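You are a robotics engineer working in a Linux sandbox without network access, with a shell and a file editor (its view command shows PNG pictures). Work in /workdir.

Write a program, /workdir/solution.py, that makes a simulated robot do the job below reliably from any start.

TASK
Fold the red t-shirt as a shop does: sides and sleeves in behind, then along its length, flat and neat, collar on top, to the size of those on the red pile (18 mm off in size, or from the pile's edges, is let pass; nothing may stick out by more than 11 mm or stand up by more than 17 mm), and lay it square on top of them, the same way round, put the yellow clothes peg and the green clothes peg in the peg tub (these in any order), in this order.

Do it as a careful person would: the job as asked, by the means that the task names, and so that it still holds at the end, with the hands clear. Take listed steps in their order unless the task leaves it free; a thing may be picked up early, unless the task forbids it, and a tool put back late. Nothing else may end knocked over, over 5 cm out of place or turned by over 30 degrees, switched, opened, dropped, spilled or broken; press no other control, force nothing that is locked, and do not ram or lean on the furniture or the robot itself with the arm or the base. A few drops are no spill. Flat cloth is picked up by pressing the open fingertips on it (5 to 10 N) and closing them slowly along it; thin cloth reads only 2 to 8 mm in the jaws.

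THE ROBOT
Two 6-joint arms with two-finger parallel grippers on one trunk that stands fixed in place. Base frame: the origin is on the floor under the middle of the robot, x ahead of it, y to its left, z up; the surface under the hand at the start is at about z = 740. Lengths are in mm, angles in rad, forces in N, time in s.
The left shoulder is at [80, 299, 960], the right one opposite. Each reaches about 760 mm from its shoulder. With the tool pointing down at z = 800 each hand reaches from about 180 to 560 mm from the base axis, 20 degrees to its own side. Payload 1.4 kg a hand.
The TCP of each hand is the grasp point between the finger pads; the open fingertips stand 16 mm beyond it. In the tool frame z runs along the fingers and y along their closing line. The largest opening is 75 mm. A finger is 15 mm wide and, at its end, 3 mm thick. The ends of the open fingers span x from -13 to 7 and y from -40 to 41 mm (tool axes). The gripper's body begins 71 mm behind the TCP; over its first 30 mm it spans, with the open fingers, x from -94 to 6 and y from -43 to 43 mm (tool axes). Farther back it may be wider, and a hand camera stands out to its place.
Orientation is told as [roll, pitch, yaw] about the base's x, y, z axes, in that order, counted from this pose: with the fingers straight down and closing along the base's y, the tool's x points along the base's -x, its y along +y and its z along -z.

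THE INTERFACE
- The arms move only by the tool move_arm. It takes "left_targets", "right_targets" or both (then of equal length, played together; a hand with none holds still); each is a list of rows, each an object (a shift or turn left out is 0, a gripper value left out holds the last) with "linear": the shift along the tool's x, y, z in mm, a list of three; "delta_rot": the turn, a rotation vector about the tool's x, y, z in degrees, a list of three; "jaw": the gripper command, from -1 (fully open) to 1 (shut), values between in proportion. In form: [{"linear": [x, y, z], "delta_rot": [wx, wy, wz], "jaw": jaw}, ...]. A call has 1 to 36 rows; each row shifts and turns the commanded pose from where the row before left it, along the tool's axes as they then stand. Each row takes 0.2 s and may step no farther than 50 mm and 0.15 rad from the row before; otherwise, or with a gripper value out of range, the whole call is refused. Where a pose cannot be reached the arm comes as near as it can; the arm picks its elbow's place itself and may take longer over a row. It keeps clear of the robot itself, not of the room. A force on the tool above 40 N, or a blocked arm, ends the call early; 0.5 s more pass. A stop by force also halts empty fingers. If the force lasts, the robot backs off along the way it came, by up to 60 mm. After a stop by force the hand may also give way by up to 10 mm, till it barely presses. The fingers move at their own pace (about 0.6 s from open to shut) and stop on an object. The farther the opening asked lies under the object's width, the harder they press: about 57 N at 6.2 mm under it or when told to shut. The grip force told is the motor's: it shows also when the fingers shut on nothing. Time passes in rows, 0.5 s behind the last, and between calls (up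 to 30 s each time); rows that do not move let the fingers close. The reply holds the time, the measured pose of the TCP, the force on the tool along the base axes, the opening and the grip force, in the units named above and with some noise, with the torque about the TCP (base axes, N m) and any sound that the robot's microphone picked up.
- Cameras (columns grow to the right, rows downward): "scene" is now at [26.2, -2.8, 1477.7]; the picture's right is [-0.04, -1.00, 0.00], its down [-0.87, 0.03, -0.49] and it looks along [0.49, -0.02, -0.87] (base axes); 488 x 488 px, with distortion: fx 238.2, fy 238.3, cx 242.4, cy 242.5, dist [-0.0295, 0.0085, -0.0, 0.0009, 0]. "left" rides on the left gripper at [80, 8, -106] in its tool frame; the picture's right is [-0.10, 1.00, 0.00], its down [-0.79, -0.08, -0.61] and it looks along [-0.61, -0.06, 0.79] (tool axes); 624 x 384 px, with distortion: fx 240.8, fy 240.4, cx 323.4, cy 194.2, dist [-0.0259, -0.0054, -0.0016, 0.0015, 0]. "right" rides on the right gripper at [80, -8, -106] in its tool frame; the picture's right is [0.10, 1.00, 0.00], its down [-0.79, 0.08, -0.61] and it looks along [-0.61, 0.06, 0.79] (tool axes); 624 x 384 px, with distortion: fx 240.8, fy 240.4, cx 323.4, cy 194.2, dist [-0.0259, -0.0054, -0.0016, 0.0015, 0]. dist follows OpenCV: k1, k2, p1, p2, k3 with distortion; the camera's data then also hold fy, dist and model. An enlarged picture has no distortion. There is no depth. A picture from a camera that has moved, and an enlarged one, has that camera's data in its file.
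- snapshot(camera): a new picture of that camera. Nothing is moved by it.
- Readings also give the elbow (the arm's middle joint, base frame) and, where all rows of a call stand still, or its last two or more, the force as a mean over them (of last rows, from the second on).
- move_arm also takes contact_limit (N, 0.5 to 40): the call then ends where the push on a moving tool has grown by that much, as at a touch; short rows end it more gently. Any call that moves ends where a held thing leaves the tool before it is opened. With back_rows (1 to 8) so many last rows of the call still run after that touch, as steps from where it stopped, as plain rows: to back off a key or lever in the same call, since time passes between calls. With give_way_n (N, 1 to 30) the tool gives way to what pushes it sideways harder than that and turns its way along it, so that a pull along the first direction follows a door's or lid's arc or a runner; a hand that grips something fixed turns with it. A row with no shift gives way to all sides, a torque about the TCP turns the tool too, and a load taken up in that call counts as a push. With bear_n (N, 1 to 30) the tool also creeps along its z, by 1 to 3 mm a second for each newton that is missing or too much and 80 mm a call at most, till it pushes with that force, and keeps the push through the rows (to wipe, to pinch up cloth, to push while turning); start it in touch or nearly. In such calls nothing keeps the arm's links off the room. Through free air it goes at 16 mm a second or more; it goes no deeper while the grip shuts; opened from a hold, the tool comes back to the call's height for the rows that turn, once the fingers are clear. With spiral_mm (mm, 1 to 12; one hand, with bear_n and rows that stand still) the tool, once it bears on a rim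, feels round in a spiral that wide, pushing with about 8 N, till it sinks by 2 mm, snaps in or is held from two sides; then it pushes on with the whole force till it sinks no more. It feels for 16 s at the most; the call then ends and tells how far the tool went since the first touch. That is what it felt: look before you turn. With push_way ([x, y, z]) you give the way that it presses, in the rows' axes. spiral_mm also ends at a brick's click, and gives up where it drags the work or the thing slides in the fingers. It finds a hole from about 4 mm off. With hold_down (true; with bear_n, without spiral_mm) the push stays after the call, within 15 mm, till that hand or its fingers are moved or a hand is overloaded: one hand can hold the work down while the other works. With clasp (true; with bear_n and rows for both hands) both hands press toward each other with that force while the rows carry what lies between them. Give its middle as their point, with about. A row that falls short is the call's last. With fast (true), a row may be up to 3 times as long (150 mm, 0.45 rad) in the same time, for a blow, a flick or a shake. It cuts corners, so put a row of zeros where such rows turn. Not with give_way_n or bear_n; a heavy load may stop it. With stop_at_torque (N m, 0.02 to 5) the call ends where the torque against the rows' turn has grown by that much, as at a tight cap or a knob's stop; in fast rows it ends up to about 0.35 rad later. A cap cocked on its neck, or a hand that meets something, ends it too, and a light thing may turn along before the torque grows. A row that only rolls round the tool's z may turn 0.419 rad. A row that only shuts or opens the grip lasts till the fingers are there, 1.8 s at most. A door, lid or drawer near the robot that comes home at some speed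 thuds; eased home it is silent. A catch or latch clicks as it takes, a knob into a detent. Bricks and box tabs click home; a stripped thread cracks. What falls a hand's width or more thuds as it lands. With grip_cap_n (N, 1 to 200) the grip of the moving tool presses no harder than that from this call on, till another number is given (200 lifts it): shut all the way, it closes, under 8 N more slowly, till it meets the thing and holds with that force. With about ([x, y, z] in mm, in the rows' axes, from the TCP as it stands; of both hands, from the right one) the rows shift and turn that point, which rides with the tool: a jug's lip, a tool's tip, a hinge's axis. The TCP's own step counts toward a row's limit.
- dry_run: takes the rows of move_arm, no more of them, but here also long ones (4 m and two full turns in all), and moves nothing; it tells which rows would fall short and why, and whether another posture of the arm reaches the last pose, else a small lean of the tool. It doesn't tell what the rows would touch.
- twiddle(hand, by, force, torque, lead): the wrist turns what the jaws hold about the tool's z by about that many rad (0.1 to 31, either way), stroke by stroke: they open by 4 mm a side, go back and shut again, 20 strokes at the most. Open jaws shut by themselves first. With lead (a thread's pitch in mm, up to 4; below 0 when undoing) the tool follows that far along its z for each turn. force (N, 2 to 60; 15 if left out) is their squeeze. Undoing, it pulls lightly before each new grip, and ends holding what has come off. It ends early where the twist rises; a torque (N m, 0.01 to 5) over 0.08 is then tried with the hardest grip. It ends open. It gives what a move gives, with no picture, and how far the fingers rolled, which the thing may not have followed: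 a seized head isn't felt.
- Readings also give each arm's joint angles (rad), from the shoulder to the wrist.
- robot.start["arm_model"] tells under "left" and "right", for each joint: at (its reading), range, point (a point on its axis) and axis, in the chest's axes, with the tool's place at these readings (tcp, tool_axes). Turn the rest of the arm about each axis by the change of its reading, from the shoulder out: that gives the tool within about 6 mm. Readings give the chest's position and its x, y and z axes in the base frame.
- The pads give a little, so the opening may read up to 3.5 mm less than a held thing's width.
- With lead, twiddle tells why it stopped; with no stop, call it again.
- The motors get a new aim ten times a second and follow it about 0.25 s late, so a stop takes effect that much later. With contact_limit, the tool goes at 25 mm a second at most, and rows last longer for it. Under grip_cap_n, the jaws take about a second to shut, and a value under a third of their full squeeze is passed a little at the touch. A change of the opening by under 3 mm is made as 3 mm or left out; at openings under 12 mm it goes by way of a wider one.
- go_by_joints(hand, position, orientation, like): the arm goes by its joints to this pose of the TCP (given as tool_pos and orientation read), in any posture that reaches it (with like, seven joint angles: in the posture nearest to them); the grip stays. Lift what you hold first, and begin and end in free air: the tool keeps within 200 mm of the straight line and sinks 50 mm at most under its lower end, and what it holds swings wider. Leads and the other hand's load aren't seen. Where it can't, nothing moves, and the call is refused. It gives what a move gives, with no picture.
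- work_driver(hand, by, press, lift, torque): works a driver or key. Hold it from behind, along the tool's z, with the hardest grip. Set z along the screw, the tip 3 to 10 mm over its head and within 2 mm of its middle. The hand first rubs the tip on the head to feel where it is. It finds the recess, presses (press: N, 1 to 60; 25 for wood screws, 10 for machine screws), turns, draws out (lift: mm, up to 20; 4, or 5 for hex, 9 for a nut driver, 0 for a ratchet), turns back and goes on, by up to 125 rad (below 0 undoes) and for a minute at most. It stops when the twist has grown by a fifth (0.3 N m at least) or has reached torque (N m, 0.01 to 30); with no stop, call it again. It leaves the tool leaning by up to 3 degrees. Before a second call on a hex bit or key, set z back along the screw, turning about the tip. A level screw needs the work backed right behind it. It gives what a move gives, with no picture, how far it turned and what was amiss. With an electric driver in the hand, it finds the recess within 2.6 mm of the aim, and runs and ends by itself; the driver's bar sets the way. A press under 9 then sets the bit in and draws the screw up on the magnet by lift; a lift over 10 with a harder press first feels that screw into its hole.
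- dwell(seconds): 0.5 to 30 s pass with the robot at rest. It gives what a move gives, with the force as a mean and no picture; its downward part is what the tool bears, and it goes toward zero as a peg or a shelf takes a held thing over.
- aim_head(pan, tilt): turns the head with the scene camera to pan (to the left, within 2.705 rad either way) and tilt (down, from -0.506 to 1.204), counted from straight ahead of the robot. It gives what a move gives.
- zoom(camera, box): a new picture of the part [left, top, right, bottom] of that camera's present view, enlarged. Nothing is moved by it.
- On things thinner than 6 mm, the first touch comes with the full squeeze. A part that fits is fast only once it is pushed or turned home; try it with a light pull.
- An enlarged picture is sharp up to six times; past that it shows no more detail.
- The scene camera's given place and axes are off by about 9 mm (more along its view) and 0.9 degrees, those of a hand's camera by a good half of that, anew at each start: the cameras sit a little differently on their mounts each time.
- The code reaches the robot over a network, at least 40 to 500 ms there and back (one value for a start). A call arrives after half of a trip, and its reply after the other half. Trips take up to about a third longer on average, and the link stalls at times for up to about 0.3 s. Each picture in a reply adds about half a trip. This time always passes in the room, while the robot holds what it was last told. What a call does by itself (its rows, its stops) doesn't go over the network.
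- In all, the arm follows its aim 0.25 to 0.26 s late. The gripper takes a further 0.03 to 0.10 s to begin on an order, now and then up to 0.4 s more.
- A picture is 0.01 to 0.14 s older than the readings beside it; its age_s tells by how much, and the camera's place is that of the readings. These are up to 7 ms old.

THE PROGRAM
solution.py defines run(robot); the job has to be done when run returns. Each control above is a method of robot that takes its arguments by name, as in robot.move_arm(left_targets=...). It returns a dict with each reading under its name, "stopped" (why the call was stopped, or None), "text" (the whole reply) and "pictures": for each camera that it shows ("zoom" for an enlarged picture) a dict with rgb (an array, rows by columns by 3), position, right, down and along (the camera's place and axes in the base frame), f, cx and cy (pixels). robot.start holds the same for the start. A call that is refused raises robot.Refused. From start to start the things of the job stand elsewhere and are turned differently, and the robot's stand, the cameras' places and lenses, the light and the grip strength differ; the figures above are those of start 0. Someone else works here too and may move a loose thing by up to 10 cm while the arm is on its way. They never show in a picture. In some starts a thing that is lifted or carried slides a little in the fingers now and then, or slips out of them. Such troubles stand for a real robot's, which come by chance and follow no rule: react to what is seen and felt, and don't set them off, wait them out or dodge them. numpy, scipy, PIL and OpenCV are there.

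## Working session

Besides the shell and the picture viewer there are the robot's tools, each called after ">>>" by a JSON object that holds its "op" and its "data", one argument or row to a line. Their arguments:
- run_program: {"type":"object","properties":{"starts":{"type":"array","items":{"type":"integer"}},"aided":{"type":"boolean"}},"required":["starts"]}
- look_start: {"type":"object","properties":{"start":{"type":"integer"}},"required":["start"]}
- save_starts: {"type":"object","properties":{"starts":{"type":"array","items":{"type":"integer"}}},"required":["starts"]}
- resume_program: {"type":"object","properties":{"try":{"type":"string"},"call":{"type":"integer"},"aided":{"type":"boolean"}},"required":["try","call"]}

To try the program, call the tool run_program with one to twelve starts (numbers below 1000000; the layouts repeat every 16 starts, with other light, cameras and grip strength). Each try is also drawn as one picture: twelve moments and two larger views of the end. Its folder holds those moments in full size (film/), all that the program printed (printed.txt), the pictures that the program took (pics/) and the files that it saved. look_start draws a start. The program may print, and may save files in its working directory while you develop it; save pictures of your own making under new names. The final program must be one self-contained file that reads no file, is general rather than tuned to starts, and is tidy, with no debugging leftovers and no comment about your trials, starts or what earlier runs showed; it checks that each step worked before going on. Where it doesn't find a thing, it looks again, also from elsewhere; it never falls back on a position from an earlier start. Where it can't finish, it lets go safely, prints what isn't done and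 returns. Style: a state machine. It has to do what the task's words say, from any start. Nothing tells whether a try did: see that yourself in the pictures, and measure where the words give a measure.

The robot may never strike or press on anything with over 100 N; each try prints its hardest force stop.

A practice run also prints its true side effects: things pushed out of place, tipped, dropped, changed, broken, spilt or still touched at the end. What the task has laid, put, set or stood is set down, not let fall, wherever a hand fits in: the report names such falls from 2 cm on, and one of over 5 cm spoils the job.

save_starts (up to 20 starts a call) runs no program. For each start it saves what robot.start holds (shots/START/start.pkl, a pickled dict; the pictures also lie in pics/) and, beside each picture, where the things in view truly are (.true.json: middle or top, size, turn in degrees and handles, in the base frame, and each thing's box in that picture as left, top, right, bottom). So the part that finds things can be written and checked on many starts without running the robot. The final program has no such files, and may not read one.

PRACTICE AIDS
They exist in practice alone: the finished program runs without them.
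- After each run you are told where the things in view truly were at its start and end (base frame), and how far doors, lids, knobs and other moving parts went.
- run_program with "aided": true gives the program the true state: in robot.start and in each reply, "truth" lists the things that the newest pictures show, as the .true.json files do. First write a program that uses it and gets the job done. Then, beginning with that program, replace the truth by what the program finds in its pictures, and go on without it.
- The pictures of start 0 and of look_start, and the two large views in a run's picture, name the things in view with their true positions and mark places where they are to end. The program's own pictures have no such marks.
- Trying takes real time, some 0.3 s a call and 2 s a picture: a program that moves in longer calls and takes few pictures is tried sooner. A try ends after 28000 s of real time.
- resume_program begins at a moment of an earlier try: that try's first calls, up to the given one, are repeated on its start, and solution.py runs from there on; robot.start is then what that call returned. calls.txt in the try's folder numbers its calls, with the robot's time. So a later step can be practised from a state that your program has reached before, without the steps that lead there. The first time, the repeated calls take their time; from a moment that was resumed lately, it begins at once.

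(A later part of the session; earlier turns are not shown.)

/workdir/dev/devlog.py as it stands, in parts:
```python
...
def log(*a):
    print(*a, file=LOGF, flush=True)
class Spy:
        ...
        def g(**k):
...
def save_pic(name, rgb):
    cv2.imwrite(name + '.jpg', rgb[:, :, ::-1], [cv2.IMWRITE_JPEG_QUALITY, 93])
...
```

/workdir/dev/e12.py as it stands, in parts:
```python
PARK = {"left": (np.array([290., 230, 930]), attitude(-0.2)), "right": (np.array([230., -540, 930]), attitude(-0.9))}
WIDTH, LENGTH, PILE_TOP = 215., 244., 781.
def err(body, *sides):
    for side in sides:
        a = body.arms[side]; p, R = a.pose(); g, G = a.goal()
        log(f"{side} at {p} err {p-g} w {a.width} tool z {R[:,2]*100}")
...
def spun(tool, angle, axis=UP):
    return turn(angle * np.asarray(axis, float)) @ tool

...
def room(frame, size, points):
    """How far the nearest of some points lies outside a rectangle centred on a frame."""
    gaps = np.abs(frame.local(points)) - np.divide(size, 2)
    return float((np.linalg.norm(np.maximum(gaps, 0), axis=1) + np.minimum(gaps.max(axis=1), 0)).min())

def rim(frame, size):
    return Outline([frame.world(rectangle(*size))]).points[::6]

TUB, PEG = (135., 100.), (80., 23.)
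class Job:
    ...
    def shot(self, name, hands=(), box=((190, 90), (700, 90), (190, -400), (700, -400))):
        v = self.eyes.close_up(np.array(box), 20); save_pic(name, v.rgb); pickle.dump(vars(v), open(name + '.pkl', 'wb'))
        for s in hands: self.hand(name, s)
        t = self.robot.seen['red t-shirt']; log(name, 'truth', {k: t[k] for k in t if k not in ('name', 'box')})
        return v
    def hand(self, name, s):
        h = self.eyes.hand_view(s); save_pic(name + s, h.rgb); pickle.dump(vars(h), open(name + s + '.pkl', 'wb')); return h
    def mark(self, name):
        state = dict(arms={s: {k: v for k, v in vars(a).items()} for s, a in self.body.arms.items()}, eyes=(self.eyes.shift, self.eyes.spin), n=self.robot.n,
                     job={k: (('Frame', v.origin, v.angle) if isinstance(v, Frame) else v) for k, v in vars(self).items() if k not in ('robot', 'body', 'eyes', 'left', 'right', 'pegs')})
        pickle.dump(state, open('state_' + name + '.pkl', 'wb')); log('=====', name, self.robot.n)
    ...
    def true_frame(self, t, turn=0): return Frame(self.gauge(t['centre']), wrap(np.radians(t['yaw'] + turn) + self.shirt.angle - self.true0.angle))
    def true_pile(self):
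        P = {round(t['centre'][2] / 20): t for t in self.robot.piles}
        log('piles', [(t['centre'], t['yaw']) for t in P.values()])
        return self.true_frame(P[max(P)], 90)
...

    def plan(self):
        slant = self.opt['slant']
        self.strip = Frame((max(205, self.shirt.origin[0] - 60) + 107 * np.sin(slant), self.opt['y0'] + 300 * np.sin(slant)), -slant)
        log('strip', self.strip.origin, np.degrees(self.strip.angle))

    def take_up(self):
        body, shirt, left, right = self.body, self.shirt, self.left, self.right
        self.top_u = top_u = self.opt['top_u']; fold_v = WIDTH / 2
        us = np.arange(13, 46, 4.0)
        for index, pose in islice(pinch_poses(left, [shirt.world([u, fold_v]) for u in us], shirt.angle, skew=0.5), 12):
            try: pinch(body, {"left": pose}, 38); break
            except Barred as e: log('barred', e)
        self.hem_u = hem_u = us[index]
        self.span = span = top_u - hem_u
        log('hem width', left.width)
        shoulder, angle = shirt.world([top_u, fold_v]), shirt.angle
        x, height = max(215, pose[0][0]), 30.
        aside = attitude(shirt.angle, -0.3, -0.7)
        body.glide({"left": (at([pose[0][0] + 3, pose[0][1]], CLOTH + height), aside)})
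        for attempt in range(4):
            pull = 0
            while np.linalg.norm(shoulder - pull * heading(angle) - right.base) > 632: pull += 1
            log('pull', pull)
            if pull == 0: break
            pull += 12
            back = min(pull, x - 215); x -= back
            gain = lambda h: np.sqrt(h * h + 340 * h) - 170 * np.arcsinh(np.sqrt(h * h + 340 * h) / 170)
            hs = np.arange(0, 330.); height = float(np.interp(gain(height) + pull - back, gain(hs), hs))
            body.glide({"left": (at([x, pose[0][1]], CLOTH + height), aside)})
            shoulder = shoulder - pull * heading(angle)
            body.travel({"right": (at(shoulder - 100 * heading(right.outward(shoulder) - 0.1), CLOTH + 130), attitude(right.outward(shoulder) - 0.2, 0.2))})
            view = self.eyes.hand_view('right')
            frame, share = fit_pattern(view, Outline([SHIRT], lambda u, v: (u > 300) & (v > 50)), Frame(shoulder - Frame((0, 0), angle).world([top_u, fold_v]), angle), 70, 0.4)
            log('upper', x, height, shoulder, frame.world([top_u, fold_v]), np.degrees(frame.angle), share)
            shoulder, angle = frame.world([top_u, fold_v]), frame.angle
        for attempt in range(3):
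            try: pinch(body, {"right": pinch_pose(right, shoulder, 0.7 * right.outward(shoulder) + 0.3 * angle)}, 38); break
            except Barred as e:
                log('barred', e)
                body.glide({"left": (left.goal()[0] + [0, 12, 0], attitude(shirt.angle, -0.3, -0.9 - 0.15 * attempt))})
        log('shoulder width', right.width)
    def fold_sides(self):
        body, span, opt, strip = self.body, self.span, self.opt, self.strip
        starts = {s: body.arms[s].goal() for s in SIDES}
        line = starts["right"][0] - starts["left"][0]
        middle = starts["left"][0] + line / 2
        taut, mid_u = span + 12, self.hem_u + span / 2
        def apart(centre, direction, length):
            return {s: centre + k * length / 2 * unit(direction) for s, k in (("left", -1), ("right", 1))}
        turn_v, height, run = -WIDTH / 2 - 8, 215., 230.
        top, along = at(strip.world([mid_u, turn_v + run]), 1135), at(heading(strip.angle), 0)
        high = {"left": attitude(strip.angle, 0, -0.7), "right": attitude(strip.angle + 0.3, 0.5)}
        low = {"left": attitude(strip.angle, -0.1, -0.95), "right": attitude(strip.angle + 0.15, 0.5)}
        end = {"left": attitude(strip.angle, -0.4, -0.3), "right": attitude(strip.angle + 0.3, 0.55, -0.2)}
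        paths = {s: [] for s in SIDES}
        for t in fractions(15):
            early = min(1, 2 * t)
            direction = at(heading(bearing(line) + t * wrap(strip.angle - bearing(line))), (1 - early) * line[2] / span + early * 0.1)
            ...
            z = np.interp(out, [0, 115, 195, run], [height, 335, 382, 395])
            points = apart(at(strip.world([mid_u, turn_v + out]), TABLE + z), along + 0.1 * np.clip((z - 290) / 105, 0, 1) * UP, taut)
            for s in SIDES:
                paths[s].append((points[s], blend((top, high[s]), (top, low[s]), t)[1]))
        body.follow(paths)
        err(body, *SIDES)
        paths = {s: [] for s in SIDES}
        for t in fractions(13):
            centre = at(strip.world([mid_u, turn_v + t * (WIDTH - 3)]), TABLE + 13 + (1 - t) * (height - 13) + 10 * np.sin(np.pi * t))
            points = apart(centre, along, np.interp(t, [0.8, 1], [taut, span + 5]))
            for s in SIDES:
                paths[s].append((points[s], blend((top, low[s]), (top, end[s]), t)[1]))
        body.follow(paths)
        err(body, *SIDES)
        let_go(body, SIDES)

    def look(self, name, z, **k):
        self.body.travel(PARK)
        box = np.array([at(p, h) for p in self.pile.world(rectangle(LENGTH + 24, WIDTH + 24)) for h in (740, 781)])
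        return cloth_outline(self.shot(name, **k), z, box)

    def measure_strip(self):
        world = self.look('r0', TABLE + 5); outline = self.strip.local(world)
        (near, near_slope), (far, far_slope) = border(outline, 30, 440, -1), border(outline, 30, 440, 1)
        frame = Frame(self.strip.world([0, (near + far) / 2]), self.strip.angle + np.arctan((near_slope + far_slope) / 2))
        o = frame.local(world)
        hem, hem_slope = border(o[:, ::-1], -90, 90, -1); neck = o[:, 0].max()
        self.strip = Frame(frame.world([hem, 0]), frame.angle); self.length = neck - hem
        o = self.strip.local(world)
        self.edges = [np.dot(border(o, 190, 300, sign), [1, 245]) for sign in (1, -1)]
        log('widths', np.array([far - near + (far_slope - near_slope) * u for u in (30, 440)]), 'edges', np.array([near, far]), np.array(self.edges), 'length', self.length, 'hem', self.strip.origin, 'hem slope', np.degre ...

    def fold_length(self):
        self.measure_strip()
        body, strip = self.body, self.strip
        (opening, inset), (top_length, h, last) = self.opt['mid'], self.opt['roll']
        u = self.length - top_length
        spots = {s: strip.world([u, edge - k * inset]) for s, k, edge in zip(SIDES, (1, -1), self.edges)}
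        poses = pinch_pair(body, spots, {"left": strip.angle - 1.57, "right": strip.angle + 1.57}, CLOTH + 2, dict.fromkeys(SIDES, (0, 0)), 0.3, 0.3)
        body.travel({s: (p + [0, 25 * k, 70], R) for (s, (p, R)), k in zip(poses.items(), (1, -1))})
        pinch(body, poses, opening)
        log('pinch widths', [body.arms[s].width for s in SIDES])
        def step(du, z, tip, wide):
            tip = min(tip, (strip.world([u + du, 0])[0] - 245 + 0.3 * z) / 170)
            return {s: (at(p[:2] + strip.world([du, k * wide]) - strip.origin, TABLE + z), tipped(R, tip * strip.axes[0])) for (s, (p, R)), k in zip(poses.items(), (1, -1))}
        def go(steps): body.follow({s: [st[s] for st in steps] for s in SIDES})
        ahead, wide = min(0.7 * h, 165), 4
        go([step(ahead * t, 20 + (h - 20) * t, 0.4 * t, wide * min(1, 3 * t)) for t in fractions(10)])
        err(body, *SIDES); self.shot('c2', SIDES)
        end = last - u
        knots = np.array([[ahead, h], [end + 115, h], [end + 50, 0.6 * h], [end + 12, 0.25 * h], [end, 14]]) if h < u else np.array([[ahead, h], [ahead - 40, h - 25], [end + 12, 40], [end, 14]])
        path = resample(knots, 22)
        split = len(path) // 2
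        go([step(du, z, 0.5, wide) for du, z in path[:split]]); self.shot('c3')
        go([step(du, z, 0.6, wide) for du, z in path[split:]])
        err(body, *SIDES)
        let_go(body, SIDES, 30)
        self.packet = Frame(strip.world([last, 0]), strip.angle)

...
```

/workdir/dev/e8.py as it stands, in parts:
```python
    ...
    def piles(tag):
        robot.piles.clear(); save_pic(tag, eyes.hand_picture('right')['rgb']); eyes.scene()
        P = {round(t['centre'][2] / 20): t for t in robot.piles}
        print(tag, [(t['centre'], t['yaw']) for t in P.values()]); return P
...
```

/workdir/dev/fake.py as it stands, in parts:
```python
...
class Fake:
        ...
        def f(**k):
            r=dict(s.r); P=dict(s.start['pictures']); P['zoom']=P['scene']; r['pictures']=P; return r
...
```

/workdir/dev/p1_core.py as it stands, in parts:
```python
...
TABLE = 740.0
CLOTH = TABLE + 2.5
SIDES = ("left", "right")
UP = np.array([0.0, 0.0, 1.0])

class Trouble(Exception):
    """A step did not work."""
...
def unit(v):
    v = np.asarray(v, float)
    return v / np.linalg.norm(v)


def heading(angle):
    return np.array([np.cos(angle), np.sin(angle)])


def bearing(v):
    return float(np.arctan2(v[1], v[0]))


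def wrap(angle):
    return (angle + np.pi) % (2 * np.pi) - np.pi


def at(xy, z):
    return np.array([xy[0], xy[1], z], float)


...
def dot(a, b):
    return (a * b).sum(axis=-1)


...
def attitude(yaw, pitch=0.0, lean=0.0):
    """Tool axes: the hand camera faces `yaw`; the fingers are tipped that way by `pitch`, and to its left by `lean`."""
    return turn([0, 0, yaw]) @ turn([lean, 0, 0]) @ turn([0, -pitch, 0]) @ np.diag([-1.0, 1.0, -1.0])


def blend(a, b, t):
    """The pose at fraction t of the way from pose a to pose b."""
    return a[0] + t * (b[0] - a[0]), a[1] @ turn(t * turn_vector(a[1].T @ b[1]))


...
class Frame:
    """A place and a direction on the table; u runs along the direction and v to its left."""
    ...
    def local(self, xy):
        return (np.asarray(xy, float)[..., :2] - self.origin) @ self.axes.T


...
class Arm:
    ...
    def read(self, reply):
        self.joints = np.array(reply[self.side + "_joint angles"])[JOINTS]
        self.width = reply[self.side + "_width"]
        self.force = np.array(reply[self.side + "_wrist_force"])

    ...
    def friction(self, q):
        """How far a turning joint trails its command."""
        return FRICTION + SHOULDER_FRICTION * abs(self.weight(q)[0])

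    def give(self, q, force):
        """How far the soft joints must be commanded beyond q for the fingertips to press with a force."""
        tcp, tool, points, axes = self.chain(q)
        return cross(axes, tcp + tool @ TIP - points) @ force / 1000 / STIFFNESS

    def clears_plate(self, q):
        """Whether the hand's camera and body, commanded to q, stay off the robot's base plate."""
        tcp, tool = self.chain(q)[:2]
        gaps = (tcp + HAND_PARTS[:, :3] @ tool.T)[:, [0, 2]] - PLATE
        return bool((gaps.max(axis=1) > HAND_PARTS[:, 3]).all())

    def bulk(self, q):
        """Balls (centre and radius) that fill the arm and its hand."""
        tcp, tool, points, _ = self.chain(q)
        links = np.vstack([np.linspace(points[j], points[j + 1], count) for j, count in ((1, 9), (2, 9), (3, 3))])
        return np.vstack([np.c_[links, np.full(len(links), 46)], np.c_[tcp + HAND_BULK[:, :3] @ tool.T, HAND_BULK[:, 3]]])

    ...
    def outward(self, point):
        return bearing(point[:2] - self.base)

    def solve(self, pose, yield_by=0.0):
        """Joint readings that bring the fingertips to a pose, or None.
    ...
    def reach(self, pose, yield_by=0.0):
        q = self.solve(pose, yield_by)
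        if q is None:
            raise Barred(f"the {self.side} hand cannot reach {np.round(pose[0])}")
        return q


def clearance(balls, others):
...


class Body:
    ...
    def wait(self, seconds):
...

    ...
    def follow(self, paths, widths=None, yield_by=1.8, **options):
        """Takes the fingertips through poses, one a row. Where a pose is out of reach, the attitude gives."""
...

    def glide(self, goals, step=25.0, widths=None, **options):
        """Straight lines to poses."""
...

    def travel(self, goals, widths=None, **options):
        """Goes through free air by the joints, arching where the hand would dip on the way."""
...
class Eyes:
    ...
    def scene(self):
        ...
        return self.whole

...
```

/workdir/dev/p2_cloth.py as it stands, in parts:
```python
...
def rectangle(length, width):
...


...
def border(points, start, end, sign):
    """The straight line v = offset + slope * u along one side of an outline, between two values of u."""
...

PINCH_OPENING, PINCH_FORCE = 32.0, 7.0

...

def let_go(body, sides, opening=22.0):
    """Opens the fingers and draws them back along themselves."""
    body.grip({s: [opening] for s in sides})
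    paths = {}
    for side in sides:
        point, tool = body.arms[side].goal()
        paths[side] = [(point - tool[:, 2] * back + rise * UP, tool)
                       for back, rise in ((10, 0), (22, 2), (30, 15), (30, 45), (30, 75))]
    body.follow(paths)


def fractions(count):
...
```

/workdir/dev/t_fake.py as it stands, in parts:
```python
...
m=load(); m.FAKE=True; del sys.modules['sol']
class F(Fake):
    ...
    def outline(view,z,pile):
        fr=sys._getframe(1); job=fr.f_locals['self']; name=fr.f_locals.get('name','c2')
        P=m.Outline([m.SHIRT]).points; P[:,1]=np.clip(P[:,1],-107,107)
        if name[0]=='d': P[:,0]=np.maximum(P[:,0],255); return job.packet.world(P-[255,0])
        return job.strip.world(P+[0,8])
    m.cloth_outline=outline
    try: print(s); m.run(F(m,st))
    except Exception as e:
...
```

View /tmp/a.png

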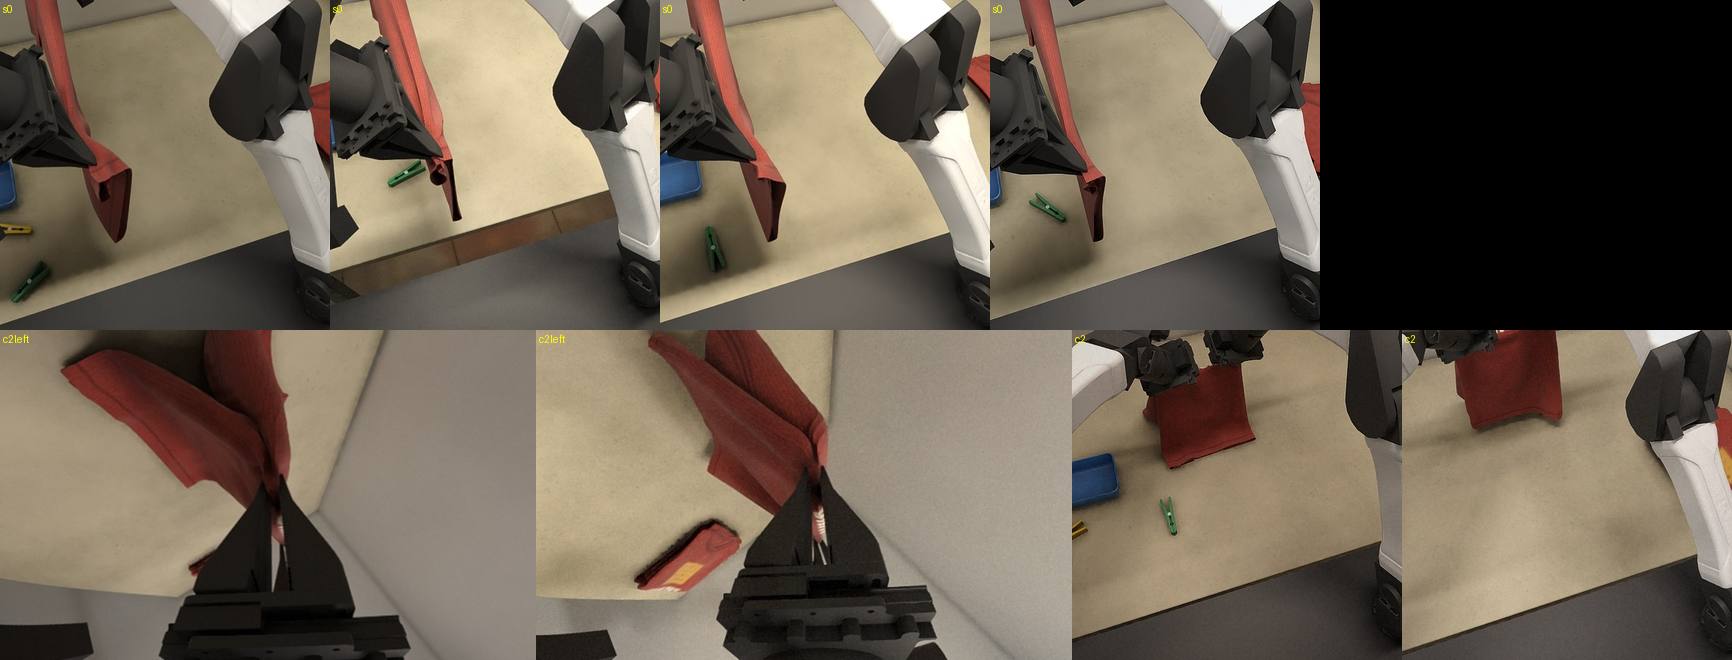

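```bash
cd /workdir && python3 - <<'E'
s=open('dev/p2_cloth.py').read()
a=s.index('PINCH_OPENING, PINCH_FORCE'); b=s.index('def let_go')
new='''PINCH_FORCE = 7.0


def pinch_poses(arm, spots, yaw, pitch=0.0, lean=0.0, z=CLOTH, skew=0.6):
    """Poses for a pinch that the arm's reach and the base plate allow, those nearest to a wanted one first.

    spots holds places on the table, the better ones first; each pose comes with the index of its place.
    """
    choices = np.array(list(product(range(len(spots)), np.arange(-skew, skew + 0.01, 0.1), np.arange(-0.5, 0.88, 0.05))))
    for index, turned, tipped in choices[np.argsort(np.sum(((choices - [0, 0, pitch]) / [3, 0.3, 0.35]) ** 2, axis=1))]:
        point, tool = at(spots[int(index)], z + 7 * abs(np.sin(tipped))), attitude(yaw + turned, tipped, lean)
        q = arm.solve((point + 35 * UP, tool))
        q = q if q is None else arm.solve((point + at(6 * heading(arm.outward(point)), 0), tool))
        if q is not None:
            push = arm.give(q, -1.15 * PINCH_FORCE * UP)
            if arm.clears_plate(q + push + arm.friction(q) * np.clip(push / 0.003, -1, 1)):
                yield int(index), (point, tool)


def pinch_pose(arm, xy, yaw, pitch=0.0, lean=0.0, z=CLOTH, skew=0.6):
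    for _, pose in pinch_poses(arm, [xy], yaw, pitch, lean, z, skew):
        return pose
    raise Trouble(f"the {arm.side} hand cannot reach {np.round(xy)}")


def facing(tool):
    """The yaw and the pitch of an attitude."""
    return bearing(tool[:, 1]) - np.pi / 2, float(np.arctan2(-tool[2, 0], -tool[2, 2]))


def pinch_pair(body, spots, yaw, lean, z, pitch=0.3, skew=0.3):
    """Mirrored poses for a pinch with both hands that keep the arms apart; yaw holds each hand's own."""
    options = {}
    for (side, arm), sign in zip(body.arms.items(), SIGNS):
        options[side] = []
        for _, pose in islice(pinch_poses(arm, [spots[side]], yaw[side], pitch, -sign * lean, z, skew), 60):
            q, (turned, tipped) = arm.reach(pose, 0.2), facing(pose[1])
            cost = (wrap(turned - yaw[side]) / 0.3) ** 2 + ((tipped - pitch) / 0.45) ** 2
            options[side].append((cost, arm.bulk(q + arm.give(q, -PINCH_FORCE * UP)), pose))
    pairs = [(a[0] + b[0] + max(0, 40 - clearance(a[1], b[1])), a[2], b[2])
             for a, b in product(options["left"], options["right"])]
    if not pairs:
        raise Trouble("the hands cannot both reach the shirt")
    return dict(zip(SIDES, min(pairs, key=lambda pair: pair[0])[1:]))


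def pinch(body, poses, opening, sweep=0.0, force=PINCH_FORCE):
    """Presses the open fingertips on the cloth, closes them along it and lifts a little.

    A leaning hand keeps its lower finger on the table, and shifts toward the other by sweep while they close.
    """
    def shifted(pose, width, height):
        point, tool = pose
        way = at(unit(tool[:2, 1]), 0) * np.sign(tool[2, 1])
        return point + (height + width / 2 * abs(tool[2, 1])) * UP + (1 - width / opening) * sweep * way, tool

    body.travel({s: shifted(pose, opening, 35) for s, pose in poses.items()}, dict.fromkeys(poses, opening))
    for s, (p, t) in poses.items(): log('pinch', s, p, np.degrees(facing(t)))  # DEV
    heights = [24, 14, 7, 2] + [0] * 11
    forces = force * np.r_[0, 0, 0, 0, 0.3, 0.6, np.linspace(0.85, 1.15, 9)]
    widths = np.r_[[opening] * 6, np.linspace(opening, 0, 7), 0, 0]
    tracks = {}
    for side, pose in poses.items():
        arm = body.arms[side]
        angles = [arm.reach(shifted(pose, width, height), 0.3) for height, width in zip(heights, widths)]
        tracks[side] = [q + arm.give(q, -push * UP) for q, push in zip(angles, forces)]
    body.run(tracks, dict.fromkeys(poses, widths), settle=False)
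    for s in poses: log('closed', s, body.arms[s].pose()[0] - shifted(poses[s], 0, 0)[0], body.arms[s].width, body.arms[s].force)  # DEV
    body.follow({s: [shifted(pose, 0, height) for height in (0, 8, 16)] for s, pose in poses.items()})
    if any(body.arms[s].width < 1 for s in poses):
        raise Trouble("a pinch took no cloth")


'''
open('dev/p2_cloth.py','w').write(s[:a]+new+s[b:])
s=open('dev/p1_core.py').read()
s=s.replace('SIDES = ("left", "right")\n','SIDES, SIGNS = ("left", "right"), (1, -1)\n')
open('dev/p1_core.py','w').write(s)

s=open('dev/e12.py').read()
a=s.index('    def plan(self):'); b=s.index('    def take_up(self):'); c=s.index('    def fold_length(self):')
head=s[:a]; mid=s[b:c]
mid=mid.replace("turn_v, height, run = -WIDTH / 2 - 8, 215., 230.","turn_v, height, run = -WIDTH / 2 - 12, 223., 230.").replace("turn_v + t * (WIDTH - 3)","turn_v + t * (WIDTH + 5)").replace("self.opt['top_u']","450")
plan='''    def plan(self):
        y0 = min(-110, rim(self.tub, TUB)[:, 1].min() - 145)
        x0 = max(205, self.shirt.origin[0] - 45)
        slant = (x0 - 205) / 500
        self.strip = Frame((x0, y0 + 200 * slant), -slant)
        self.near = max(235, min(self.shirt.origin[0], 268))
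        self.y0 = y0
        log('strip', self.strip.origin, np.degrees(self.strip.angle))

    def carry_peg(self, peg, spot, z, angle=None):
        body, left = self.body, self.left
        yaw = left.outward(peg.origin) + wrap(2 * (peg.angle - left.outward(peg.origin))) / 2
        pose = pinch_pose(left, peg.origin, yaw, z=TABLE + 3, skew=0.1)
        body.travel({"left": (pose[0] + 70 * UP, pose[1])}, {"left": 45})
        self.hand('peg', 'left')
        body.glide({"left": pose}, step=15)
        body.grip({"left": [0]}, grip_cap_n=20); body.wait(0.5)
        log('peg width', left.width)
        body.glide({"left": (pose[0] + 35 * UP, pose[1])})
        end = pinch_pose(left, spot, left.outward(spot) + (0 if angle is None else wrap(2 * (angle - left.outward(spot))) / 2), z=z + 3, skew=0.1)
        body.glide({"left": (at(spot, TABLE + 40), end[1])})
        body.glide({"left": end}, step=15)
        body.grip({"left": [34]}, grip_cap_n=200)
        body.glide({"left": (at(spot, TABLE + 90), end[1])})

    def clear_pegs(self):
        zone = Frame(self.strip.world([245, 0]), self.strip.angle)
        def free(peg): return room(zone, (510, WIDTH), rim(peg, PEG))
        for name, peg in self.pegs.items():
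            log(name, 'free', free(peg))
            if free(peg) > 14: continue
            others = np.vstack([rim(self.tub, TUB)] + [rim(p, PEG) for n, p in self.pegs.items() if n != name])
            options = []
            for x, y in product(np.arange(self.near + 45, 420, 10.), self.tub.origin[1] + np.arange(-100, 135, 10.)):
                spot = Frame((x, y), 0)
                options.append((min(free(spot) - 10, room(spot, (90, 50), others), 25) - 0.02 * np.linalg.norm(spot.origin - peg.origin), spot))
            score, spot = max(options, key=lambda o: o[0]); log('park', spot.origin, score)
            self.carry_peg(peg, spot.origin, TABLE, 0)
            self.pegs[name] = spot

'''
tail='''    def go(self, steps):
        self.body.follow({s: [step[s] for step in steps] for s in SIDES})

    def tuck(self):
        self.measure_strip()
        body, strip = self.body, self.strip
        opening, inset, force = self.opt['mid']
        hem_x = self.near + 240
        u = (hem_x + 470 - 600) / 2
        self.edges = [np.dot(border(self.outline, u - 50, u + 50, sign), [1, u]) for sign in SIGNS]
        spots = {s: strip.world([u, edge - k * inset]) for s, k, edge in zip(SIDES, SIGNS, self.edges)}
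        poses = pinch_pair(body, spots, {"left": strip.angle - 1.57, "right": strip.angle + 1.57}, 0, CLOTH + 2)
        body.travel({s: (p + [0, 25 * k, 70], R) for (s, (p, R)), k in zip(poses.items(), SIGNS)})
        pinch(body, poses, opening, force=force)
        log('tuck widths', [body.arms[s].width for s in SIDES])
        for attempt in range(2):
            thin = [s for s in SIDES if body.arms[s].width < 5.5]
            if not thin: break
            body.grip({s: [opening] for s in thin})
            opening = min(opening + 10, 75)
            pinch(body, {s: (poses[s][0] + [0, (-6, 6)[attempt] * SIGNS[SIDES.index(s)], 0], poses[s][1]) for s in thin}, opening, force=10)
            log('tuck widths again', [body.arms[s].width for s in SIDES])
        start = Frame(strip.world([u, 0]), strip.angle)
        grips = {s: start.local(body.arms[s].goal()[0]) for s in SIDES}
        def step(x, z, tip, wide, share):
            tip = min(tip, (x - 245 + 0.3 * z) / 170)
            frame = Frame((x, start.origin[1] + share * (self.y0 - start.origin[1])), (1 - share) * start.angle)
            return {s: (at(frame.world(grips[s] + [0, k * wide]), TABLE + z), tipped(spun(R, -share * start.angle), [tip, 0])) for (s, (p, R)), k in zip(poses.items(), SIGNS)}
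        h, top, end, wide = u - 3, hem_x + 35, hem_x - u + 22, 4
        self.go([step(start.origin[0] + (top - start.origin[0]) * t, 20 + (h - 20) * t, 0.3 * t, wide * min(1, 3 * t), t) for t in fractions(8)])
        err(body, *SIDES); self.shot('c2', SIDES)
        self.go([step(x, z, 0.5, wide, 1) for x, z in resample(np.array([[top, h], [top - 40, h - 25], [end + 12, 40], [end, 14]]), 22)])
        err(body, *SIDES)
        let_go(body, SIDES, 30)
        self.packet = Frame((end - 22, self.y0), 0)

    def measure_packet(self, name, length):
        world = self.look(name, TABLE + 9, box=self.packet.world(rectangle(length + 46, 270) + [length / 2, 0])); o = self.packet.local(world)
        (right, s1), (left, s2) = border(o, 25, length - 50, -1), border(o, 25, length - 50, 1)
        fold, s3 = border(o[:, ::-1], -80, 80, -1)
        self.packet = frame = Frame(self.packet.world([fold, (left + right) / 2]), self.packet.angle + np.arctan((s1 + s2) / 2))
        self.outline = o = frame.local(world)
        self.top = o[:, 0].max()
        self.edges = [np.dot(border(o, self.top - 130, self.top - 40, sign), [1, self.top - 50]) for sign in SIGNS]
        log('packet', name, frame.origin, round(np.degrees(frame.angle), 1), 'width', round(left - right), 'slopes', np.degrees([s1, s2, s3]), 'edges', np.array(self.edges), 'size', np.ptp(o, axis=0))

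    def grip_corners(self, name, how, back, z):
        body, frame = self.body, self.packet
        opening, outside, lean, sweep, force = how
        spots, yaws = {}, {}
        for s, k, edge in zip(SIDES, SIGNS, self.edges):
            out = heading(k * 0.8)
            corner = np.array([self.top - back, edge - 3 * k])
            corner = corner + ((self.outline @ out).max() - corner @ out) * out
            spots[s], yaws[s] = frame.world(corner + (outside - opening / 2) * out), frame.angle - k * 0.77
        poses = pinch_pair(body, spots, yaws, lean, z, 0.3, 0.2)
        body.travel({s: (p + [0, 25 * k, 80], R) for (s, (p, R)), k in zip(poses.items(), SIGNS)})
        pinch(body, poses, opening, sweep, force)
        log(name, 'corner widths', [body.arms[s].width for s in SIDES])
        self.shot(name, SIDES)
        self.grips = {s: frame.local(body.arms[s].goal()[0]) for s in SIDES}
        self.tools = {s: spun(body.arms[s].goal()[1], -frame.angle) for s in SIDES}
        self.grip_u = np.mean([g[0] for g in self.grips.values()])
        log('grips', self.grips)

    def held(self, frame, u, z, aloft, wide):
        """Both hands holding the corners at u in a frame."""
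        step = {}
        for s, k in zip(SIDES, SIGNS):
            point = at(frame.world(self.grips[s] + [u - self.grip_u, k * wide]), z)
            high = attitude(-k * 1.1, 0.7)
            step[s] = point, spun(blend((point, self.tools[s]), (point, high), aloft)[1], frame.angle)
        return step

    def lay(self, frame, start, end, z, wide):
        """Lays the held corners forward along an arc."""
        angles = fractions(14) * np.pi / 2
        self.go([self.held(frame, start[0] + (end - start[0]) * np.sin(a) * (1 - 0.03 * np.sin(2 * a)), z + (start[1] - z) * np.cos(a), np.cos(a), wide) for a in angles])
        err(self.body, *SIDES)

    def release(self, opening=46):
        body = self.body
        paths = {}
        for s in SIDES:
            point, tool = body.arms[s].goal()
            out = -at(unit(tool[:2, 1]), 0) * np.sign(tool[2, 1]) * (abs(tool[2, 1]) > 0.05)
            paths[s] = [(point + a * out - b * tool[:, 2] + c * UP, tool) for a, b, c in ((4, 0, 0), (9, 0, 2), (14, 0, 4), (16, 8, 6), (18, 20, 12), (20, 30, 30), (20, 30, 60), (20, 30, 90))]
        body.follow(paths, dict.fromkeys(SIDES, [opening / 3, opening * 2 / 3] + [opening] * 6))

    def roll(self):
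        self.measure_packet('d0', 310)
        frame = self.packet
        hem = self.length - self.top - 11
        log('hem expected', frame.world([hem, 0]))
        self.grip_corners('d1', self.opt['shoulder'], 24, CLOTH + 1)
        u, wide = self.grip_u, self.opt['wide']
        end = hem + self.opt['stagger'] - (self.top - u)
        fold = (hem + self.opt['stagger'] - self.top) / 2
        self.go([self.held(frame, u * (1 - t) + 5 * t, TABLE + 22 + (u - 20) * t ** 0.9, t, wide * min(1, 3 * t)) for t in fractions(14)])
        err(self.body, *SIDES); self.shot('d2', SIDES)
        turn_at = fold - 15, TABLE + end - fold - 5
        self.go([self.held(frame, x, z, 1, wide) for x, z in resample(np.array([[5, TABLE + u + 2], [-25, TABLE + u - 20], turn_at]), 22)])
        self.shot('d3')
        self.lay(frame, turn_at, end, TABLE + 20, wide); self.shot('d4', SIDES)
        self.release()
        self.packet = Frame(frame.world([fold, 0]), frame.angle)

    def drag(self, start, end, z, force, opening=70):
        body, right = self.body, self.right
        grip = start.local(start.origin - max(0, np.linalg.norm(start.origin - right.base) - 560) * heading(right.outward(start.origin)))
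        spin = wrap(end.angle - start.angle)
        yaw = (right.outward(start.world(grip)) + right.outward(end.world(grip)) - spin) / 2
        way = end.world(grip) - start.world(grip)
        def pose(t, shift=0):
            point = at(start.world(grip) + t * way + shift, z)
            return point, attitude(yaw + t * spin, np.clip((max(np.linalg.norm(f.world(grip) - right.base) for f in (start, end)) - 480) / 230, 0, 0.6))
        def pressed(p, pull):
            q = right.reach(p, 0.5); return q + right.give(q, at(pull, -force))
        point, tool = pose(0)
        body.travel({"right": (point + 60 * UP, tool)}, {"right": opening})
        body.run({"right": [right.reach((point + h * UP, tool), 0.5) for h in (30, 15, 5)] + [pressed(pose(0), (0, 0))] * 2}, settle=False)
        first = right.pose()[0]; log('pressed', first - point, right.force)
        pull = 0.5 * (force + 4) * unit(way)
        n = int(np.linalg.norm(way) / 18) + 2
        body.run({"right": [pressed(pose(t), pull * min(1, t * n / 2)) for t in fractions(n)]}, settle=False)
        miss = (right.pose()[0] - first)[:2] - way; log('drag miss', miss, right.force)
        here = (at(right.pose()[0], z), right.pose()[1])
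        body.run({"right": [pressed(here, (0, 0))] + [right.reach((here[0] + h * UP, here[1]), 0.5) for h in (0, 10, 30, 60)]})

    def shove(self, start, end, sign, pitch, lead):
        body = self.body
        way = Frame(start.origin, (start.angle + end.angle) / 2).local(end.origin)
        u = np.clip(-WIDTH / 2 * way[0] / abs(way[1]), -70, 70)
        def pose(t, gap, z=TABLE + 8):
            frame = Frame(start.origin + t * (end.origin - start.origin), start.angle + t * (end.angle - start.angle))
            return at(frame.world([u, sign * (WIDTH / 2 + lead + gap)]), z), attitude(frame.angle - np.pi / 2, pitch)
        body.travel({"right": pose(0, 22, TABLE + 120)}, {"right": 72})
        body.follow({"right": [pose(0, 22, TABLE + z) for z in (90, 60, 35, 18, 8)] + [pose(0, g) for g in (11, 0)]})
        self.hand('shove%d' % sign, 'right')
        body.follow({"right": [pose(t, 0) for t in fractions(int(np.linalg.norm(way) / 18) + 2)]}); err(body, 'right')
        body.follow({"right": [pose(1, g, TABLE + z) for g, z in ((8, 9), (18, 14), (22, 40), (22, 80), (22, 120))]})

    def see_pile(self, name):
        self.body.travel(PARK); self.shot(name, box=((190, 0), (700, 0), (190, -800), (700, -800))); self.pile = self.true_pile()
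        P = {round(t['centre'][2] / 20): t for t in self.robot.piles}; self.lower = self.true_frame(P[min(P)], 90)

    def fetch_pile(self):
        self.measure_packet('e0', 244)
        edge = self.packet.world(self.outline)[:, 1].min()
        angle = 0.14
        target = Frame((self.near - 25 + LENGTH / 2, edge - 12 - 107.5 * np.cos(angle) - 122 * np.sin(angle)), angle)
        self.drag(self.pile, Frame(target.world([0, -45]), angle), PILE_TOP, 12)
        self.see_pile('e1')
        self.shove(self.lower, target, -1, 0, 6)
        self.see_pile('e2'); log('pile off target', target.local(self.pile.origin), np.degrees(self.pile.angle - angle))

    def stack(self):
        frame, pile = self.packet, self.pile
        self.grip_corners('f1', self.opt['bag'], 8, CLOTH + 1)
        u, wide = self.grip_u, self.opt['wide']
        hang = u + 12
        self.go([self.held(frame, u * (1 - t) + 30 * t, TABLE + 22 + (hang - 22) * t ** 0.9, t, wide * min(1, 3 * t)) for t in fractions(10)])
        goal = Frame(pile.world([-self.top / 2, -np.sum(self.edges) / 2]), pile.angle)
        steps = []
        for t in fractions(12):
            between = Frame(frame.origin + t * t * (3 - 2 * t) * (goal.origin - frame.origin), frame.angle + t * (goal.angle - frame.angle))
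            steps.append(self.held(between, 30 - 15 * t, TABLE + hang + min(1, 4 * t) * 55, 1, wide))
        self.go(steps[:4]); self.shot('f2', SIDES)
        self.go(steps[4:]); err(self.body, *SIDES)
        self.go([self.held(goal, 15, PILE_TOP + hang - d, 1, wide) for d in (0, 12, 24)])
        self.lay(goal, (15, PILE_TOP + hang - 24), u, PILE_TOP + 12, wide); self.shot('f3', SIDES, box=pile.world(rectangle(300, 300)))
        self.release()
        self.body.travel({"left": PARK["left"], "right": (np.array([230., -600, 930]), attitude(-1.0))}); self.shot('f4', box=pile.world(rectangle(300, 300))); self.pile = self.true_pile()
        P = {round(t['centre'][2] / 20): t for t in self.robot.piles}; self.lower = self.true_frame(P[min(P)], 90)

    def return_pile(self):
        if self.opt['back'] == 'push': self.shove(self.lower, self.home, 1, 0.8, 6)
        else: self.drag(self.pile, self.home, PILE_TOP + 10, 10)
        self.body.travel({"right": (at(self.home.world([-20, 60]), 1000), attitude(self.home.angle - 0.3, -0.35))}); self.hand('g0', 'right')
        self.body.travel({"right": (np.array([330., -60, 930]), attitude(0.8))})
        self.shot('g1', box=self.home.world(rectangle(300, 300)))
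        now = self.true_pile(); log('pile back', self.home.local(now.origin), np.degrees(now.angle - self.home.angle))

def resample(knots, step):
    lengths = np.r_[0, np.cumsum(np.linalg.norm(np.diff(knots, axis=0), axis=1))]
    marks = lengths[-1] * fractions(int(lengths[-1] / step) + 1)
    return np.stack([np.interp(marks, lengths, column) for column in knots.T], axis=1)

M1, M2, M3 = (54, 22, 10), (66, 24, 7), (66, 24, 10)
S1, S2, S3, S4 = (56, 8, 0.22, 14, 7), (56, 8, 0.22, 28, 7), (60, -12, 0.0, 0, 9), (70, 8, 0.12, 25, 9)
B1, B2, B3 = (74, 8, 0.25, 18, 7), (74, 8, 0.22, 36, 9), (74, 6, 0.14, 25, 10)
def V(mid, shoulder, bag, stagger, back, wide=5): return dict(locals())
VARIANTS = {0: V(M1, S1, B1, 0, 'push'), 1: V(M2, S2, B2, 0, 'push'), 2: V(M3, S3, B3, 0, 'drag'), 3: V(M1, S4, B2, -15, 'push'), 4: V(M2, S1, B3, -15, 'push'), 5: V(M3, S2, B1, 10, 'push'),
            6: V(M1, S3, B1, -15, 'push'), 7: V(M2, S4, B3, 10, 'drag'), 8: V(M3, S1, B2, 10, 'drag'), 9: V(M1, S2, B3, -15, 'push'), 12: V(M2, S3, B2, 10, 'drag'), 15: V(M3, S4, B1, 0, 'push')}

def run(robot):
    job = Job(robot)
    job.opt = VARIANTS.get(job.lay, VARIANTS[0]); log(job.opt)
    try:
        for step in (job.setup, job.clear_pegs, job.take_up, job.fold_sides, job.tuck, job.roll, job.fetch_pile, job.stack, job.return_pile):
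            job.mark(step.__name__); step()
    except Trouble as e:
        print('trouble in', step.__name__, str(e)[:200]); log('trouble', e); save_pic('trouble', job.eyes.scene().rgb)
    print('t', job.robot.t)
'''
mid=mid.replace("o = self.strip.local(world)\n        self.edges","self.outline = o = self.strip.local(world)\n        self.edges")
open('dev/e13.py','w').write(head+plan+mid+tail)
s=open('dev/t_fake.py').read()
s=s.replace("if name[0]=='d': P[:,0]=np.maximum(P[:,0],255); return job.packet.world(P-[255,0])","if name[0] in 'de':\n            c=185 if name[0]=='d' else 255; P[:,0]=np.maximum(P[:,0],c); return job.packet.world(P-[c,0])")
s=s.replace("    try: print(s); m.run(F(m,st))","""    if not hasattr(m.Job,'_drag'):
        m.Job._drag=m.Job.drag; m.Job._shove=m.Job.shove
        def moved(job,end): job.robot.piles.append(dict(centre=[*end.origin,771],yaw=np.degrees(end.angle)-90))
        m.Job.drag=lambda j,a,b,*k:(j._drag(a,b,*k),moved(j,b)); m.Job.shove=lambda j,a,b,*k:(j._shove(a,b,*k),moved(j,b))
    try: print(s); m.run(F(m,st))""")
open('dev/t_fake.py','w').write(s)
E
cat dev/p1_core.py dev/p2_cloth.py dev/devlog.py dev/e13.py > solution.py; LIM=14 python3 dev/t_fake.py 0 2 5 12 2>&1 | tail -70; cat dev/fake.py | head -60
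```

```text
0
   gap 13 left cam plate 4 16 pinch:791 take_up:972
   gap 13 left cam plate 9 10 glide:331 take_up:980
0 1, in run
    job.mark(step.__name__); step()
                             ~~~~^^
  File "/workdir/solution.py", line 1164, in roll
    self.lay(frame, turn_at, end, TABLE + 20, wide); self.shot('d4', SIDES)
    ~~~~~~~~^^^^^^^^^^^^^^^^^^^^^^^^^^^^^^^^^^^^^^^
TypeError: 'int' object is not callable

2
2 1, in run
    job.mark(step.__name__); step()
                             ~~~~^^
  File "/workdir/solution.py", line 1164, in roll
    self.lay(frame, turn_at, end, TABLE + 20, wide); self.shot('d4', SIDES)
    ~~~~~~~~^^^^^^^^^^^^^^^^^^^^^^^^^^^^^^^^^^^^^^^
TypeError: 'int' object is not callable

5
5 1, in run
    job.mark(step.__name__); step()
                             ~~~~^^
  File "/workdir/solution.py", line 1164, in roll
    self.lay(frame, turn_at, end, TABLE + 20, wide); self.shot('d4', SIDES)
    ~~~~~~~~^^^^^^^^^^^^^^^^^^^^^^^^^^^^^^^^^^^^^^^
TypeError: 'int' object is not callable

12
12 1, in run
    job.mark(step.__name__); step()
                             ~~~~^^
  File "/workdir/solution.py", line 1164, in roll
    self.lay(frame, turn_at, end, TABLE + 20, wide); self.shot('d4', SIDES)
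    ~~~~~~~~^^^^^^^^^^^^^^^^^^^^^^^^^^^^^^^^^^^^^^^
TypeError: 'int' object is not callable

"""kinematic stand-in to catch coding errors before a real run"""
import sys,pickle,numpy as np,importlib.util,os,json,glob
def load(path='/workdir/solution.py'):
    sp=importlib.util.spec_from_file_location('sol',path); m=importlib.util.module_from_spec(sp); sys.modules['sol']=m; sp.loader.exec_module(m); return m
class Fake:
    class Refused(Exception): pass
    def __init__(s,m,st):
        s.m=m; s.start=st; s.A={h:m.Arm(h,st) for h in m.SIDES}; s.cmd={h:s.A[h].command for h in s.A}; s.r={k:v for k,v in st.items() if k not in('arm_model','truth')}; s.r.update(text='',stopped=None,time_s=0.); s.trace=[]
    def move_arm(s,**k):
        n=0
        for h in s.A:
            rows=k.get(h+'_targets',[]); n=max(n,len(rows)); assert len(rows)<=36
            for row in rows:
                p,R=s.cmd[h]; d=np.array(row.get('linear',[0,0,0.])); w=np.radians(row.get('delta_rot',[0,0,0.]))
                assert np.linalg.norm(d)<=50 and np.linalg.norm(w)<=0.15
                s.cmd[h]=p,R=p+R@d,R@s.m.turn(w)
                q=s.A[h].unchain(p+R@s.m.TIP,R[None])[0]
                s.r[h+'_joint angles']=list(np.r_[q[:2],0,q[2:]])
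                if 'jaw' in row: s.r[h+'_width']=max(3,(1-row['jaw'])*37.5)
        s.r['time_s']+=0.2*n+0.5
        return dict(s.r)
    def dry_run(s,**k): return dict(text='every row is in reach',stopped=None)
    def __getattr__(s,name):
        def f(**k):
            r=dict(s.r); P=dict(s.start['pictures']); P['zoom']=P['scene']; r['pictures']=P; return r
        return f
```

```bash
cd /workdir && sed -i 's/def lay(self/def lay_down(self/; s/self\.lay(frame/self.lay_down(frame/; s/self\.lay(goal/self.lay_down(goal/' dev/e13.py && cat dev/p1_core.py dev/p2_cloth.py dev/devlog.py dev/e13.py > solution.py; LIM=14 python3 dev/t_fake.py 0 2 5 12 2>&1 | tail -70; grep -v "^  #\|truth\|closed" /tmp/f/log.txt | sed -n '/===== tuck/,/===== return/p' | head -60 | cut -c1-170
```

```text
0
   gap 13 left cam plate 4 16 pinch:791 take_up:972
   gap 13 left cam plate 9 10 glide:331 take_up:980
trouble in stack the right hand cannot reach [ 246. -338. 1003.]
t 153.59999999999988
2
   gap -8 rail rail 1 6 pinch:793 grip_corners:1118 stack:1219
   gap 0 rail rail 0 12 go:1062 stack:1222
trouble in stack the right hand cannot reach [ 256. -332.  997.]
t 166.59999999999928
5
trouble in stack the right hand cannot reach [ 272. -351. 1003.]
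t 169.99999999999912
12
   gap 11 right cam plate 15 20 drag:1185 fetch_pile:1212
   gap 13 rail rail 15 16 pinch:791 grip_corners:1118 stack:1219
   gap -11 rail rail 1 6 pinch:793 grip_corners:1118 stack:1219
   gap -6 rail rail 0 12 go:1062 stack:1222
trouble in stack the right hand cannot reach [ 272. -356.  991.]
t 157.39999999999972
===== tuck 39
widths [214. 214.] edges [-99. 115.] [ 107. -107.] length 498.67647058823536 hem [ 205. -102.] hem slope 2.5577981983442155e-15 angle 2.5297947484175777e-15
pinch left [377.5 -17.  746.6] [-90.   17.2]
pinch right [ 377.5 -187.   746.6] [90.  17.2]
tuck widths [3, 3]
pinch left [377.5 -23.  746.6] [-90.   17.2]
pinch right [ 377.5 -181.   746.6] [90.  17.2]
tuck widths again [3, 3]
pinch left [377.5 -11.  746.6] [-90.   17.2]
pinch right [ 377.5 -193.   746.6] [90.  17.2]
tuck widths again [3, 3]
left at [509.7 -14.9 909.5] err [-0.1  0.   0. ] w 3 tool z [ 28.3 -29.6 -91.2]
right at [ 509.5 -205.   909.5] err [-0.2  0.  -0. ] w 3 tool z [ 28.2  29.5 -91.3]
left at [324.2 -14.9 754.1] err [-0.1  0.   0. ] w 3 tool z [ 45.2 -29.6 -84.2]
right at [ 323.9 -205.1  754.1] err [-0.2 -0.   0. ] w 3 tool z [ 45.2  29.5 -84.2]
===== roll 74
packet d0 [ 302.5 -110. ] 0.0 width 214 slopes [0. 0. 0.] edges [ 107. -107.] size [313.7 214. ]
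hem expected [ 476.5 -110. ]
pinch left [579.4 -19.1 747.2] [-38.4  31.5]
pinch right [ 579.4 -200.9  746.2] [44.1 22.9]
d1 corner widths [3, 3]
grips {'left': array([268.1,  79.9]), 'right': array([267.1, -80.8])}
left at [ 307.8  -25.  1009.7] err [-0.1  0.   0. ] w 3 tool z [ 29.2 -57.4 -76.5]
right at [ 306.8 -195.9 1009.5] err [-0.1 -0.  -0.1] w 3 tool z [ 29.2  57.4 -76.5]
left at [430.8 -25.1 760.1] err [-0.1  0.   0.1] w 3 tool z [ 29.4 -47.1 -83.2]
right at [ 429.7 -195.9  760.1] err [-0.1 -0.   0.1] w 3 tool z [ 13.9  41.5 -89.9]
===== fetch_pile 103
packet e0 [ 232.7 -110. ] 0.0 width 214 slopes [ 0. -0.  0.] edges [ 107. -107.] size [243.7 214. ]
pressed [ -7.4   6.2 -26.1] [-1.3 -0.2  0.5]
drag miss [-22.7  36.5] [-1.3 -0.2  0.5]
piles [([np.float64(338.27944015899067), np.float64(-397.0321994090241), 771], np.float64(-81.97859086816848))]
right at [ 347.6 -464.8  748.1] err [-0.1  0.   0. ] w 72.0 tool z [  -0.    0. -100.]
piles [([np.float64(332.0), np.float64(-352.4724795794554), 771], np.float64(-81.97859086816848))]
pile off target [0. 0.] -1.90833280887811e-14
===== stack 129
pinch left [441.6 -33.6 745.6] [-44.1  17.2]
pinch right [ 441.6 -186.4  745.6] [44.1 17.2]
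f1 corner widths [3, 3]
grips {'left': array([196.3,  63.5]), 'right': array([196.3, -63.5])}
trouble the right hand cannot reach [ 246. -338. 1003.]
{'mid': (66, 24, 10), 'shoulder': (60, -12, 0.0, 0, 9), 'bag': (74, 6, 0.14, 25, 10), 'stagger': 0, 'back': 'drag', 'wide': 5}
===== setup 0
misfit 0
shirt [ 247.5 -257. ] 1.5401566126575315
piles [([455, -680, 771], -90)]
strip [ 205. -110.] -0.0
===== clear_pegs 10
green free -22.657561626373635
park [362.5  50. ] 23.739642907744
peg width 3
yellow free 154.7165444543645
===== take_up 26
pinch left [ 261.6 -149.1  743.2] [ 1.5 -5.7]
hem width 3
pull 24
upper 225.60452003341237 30.0 [ 658.5 -138.4] [ 658.5 -138.4] 1.5401566126575315 1
pull 0
pinch right [ 658.5 -138.4  746.5] [11.  34.4]
shoulder width 3
===== fold_sides 45
```

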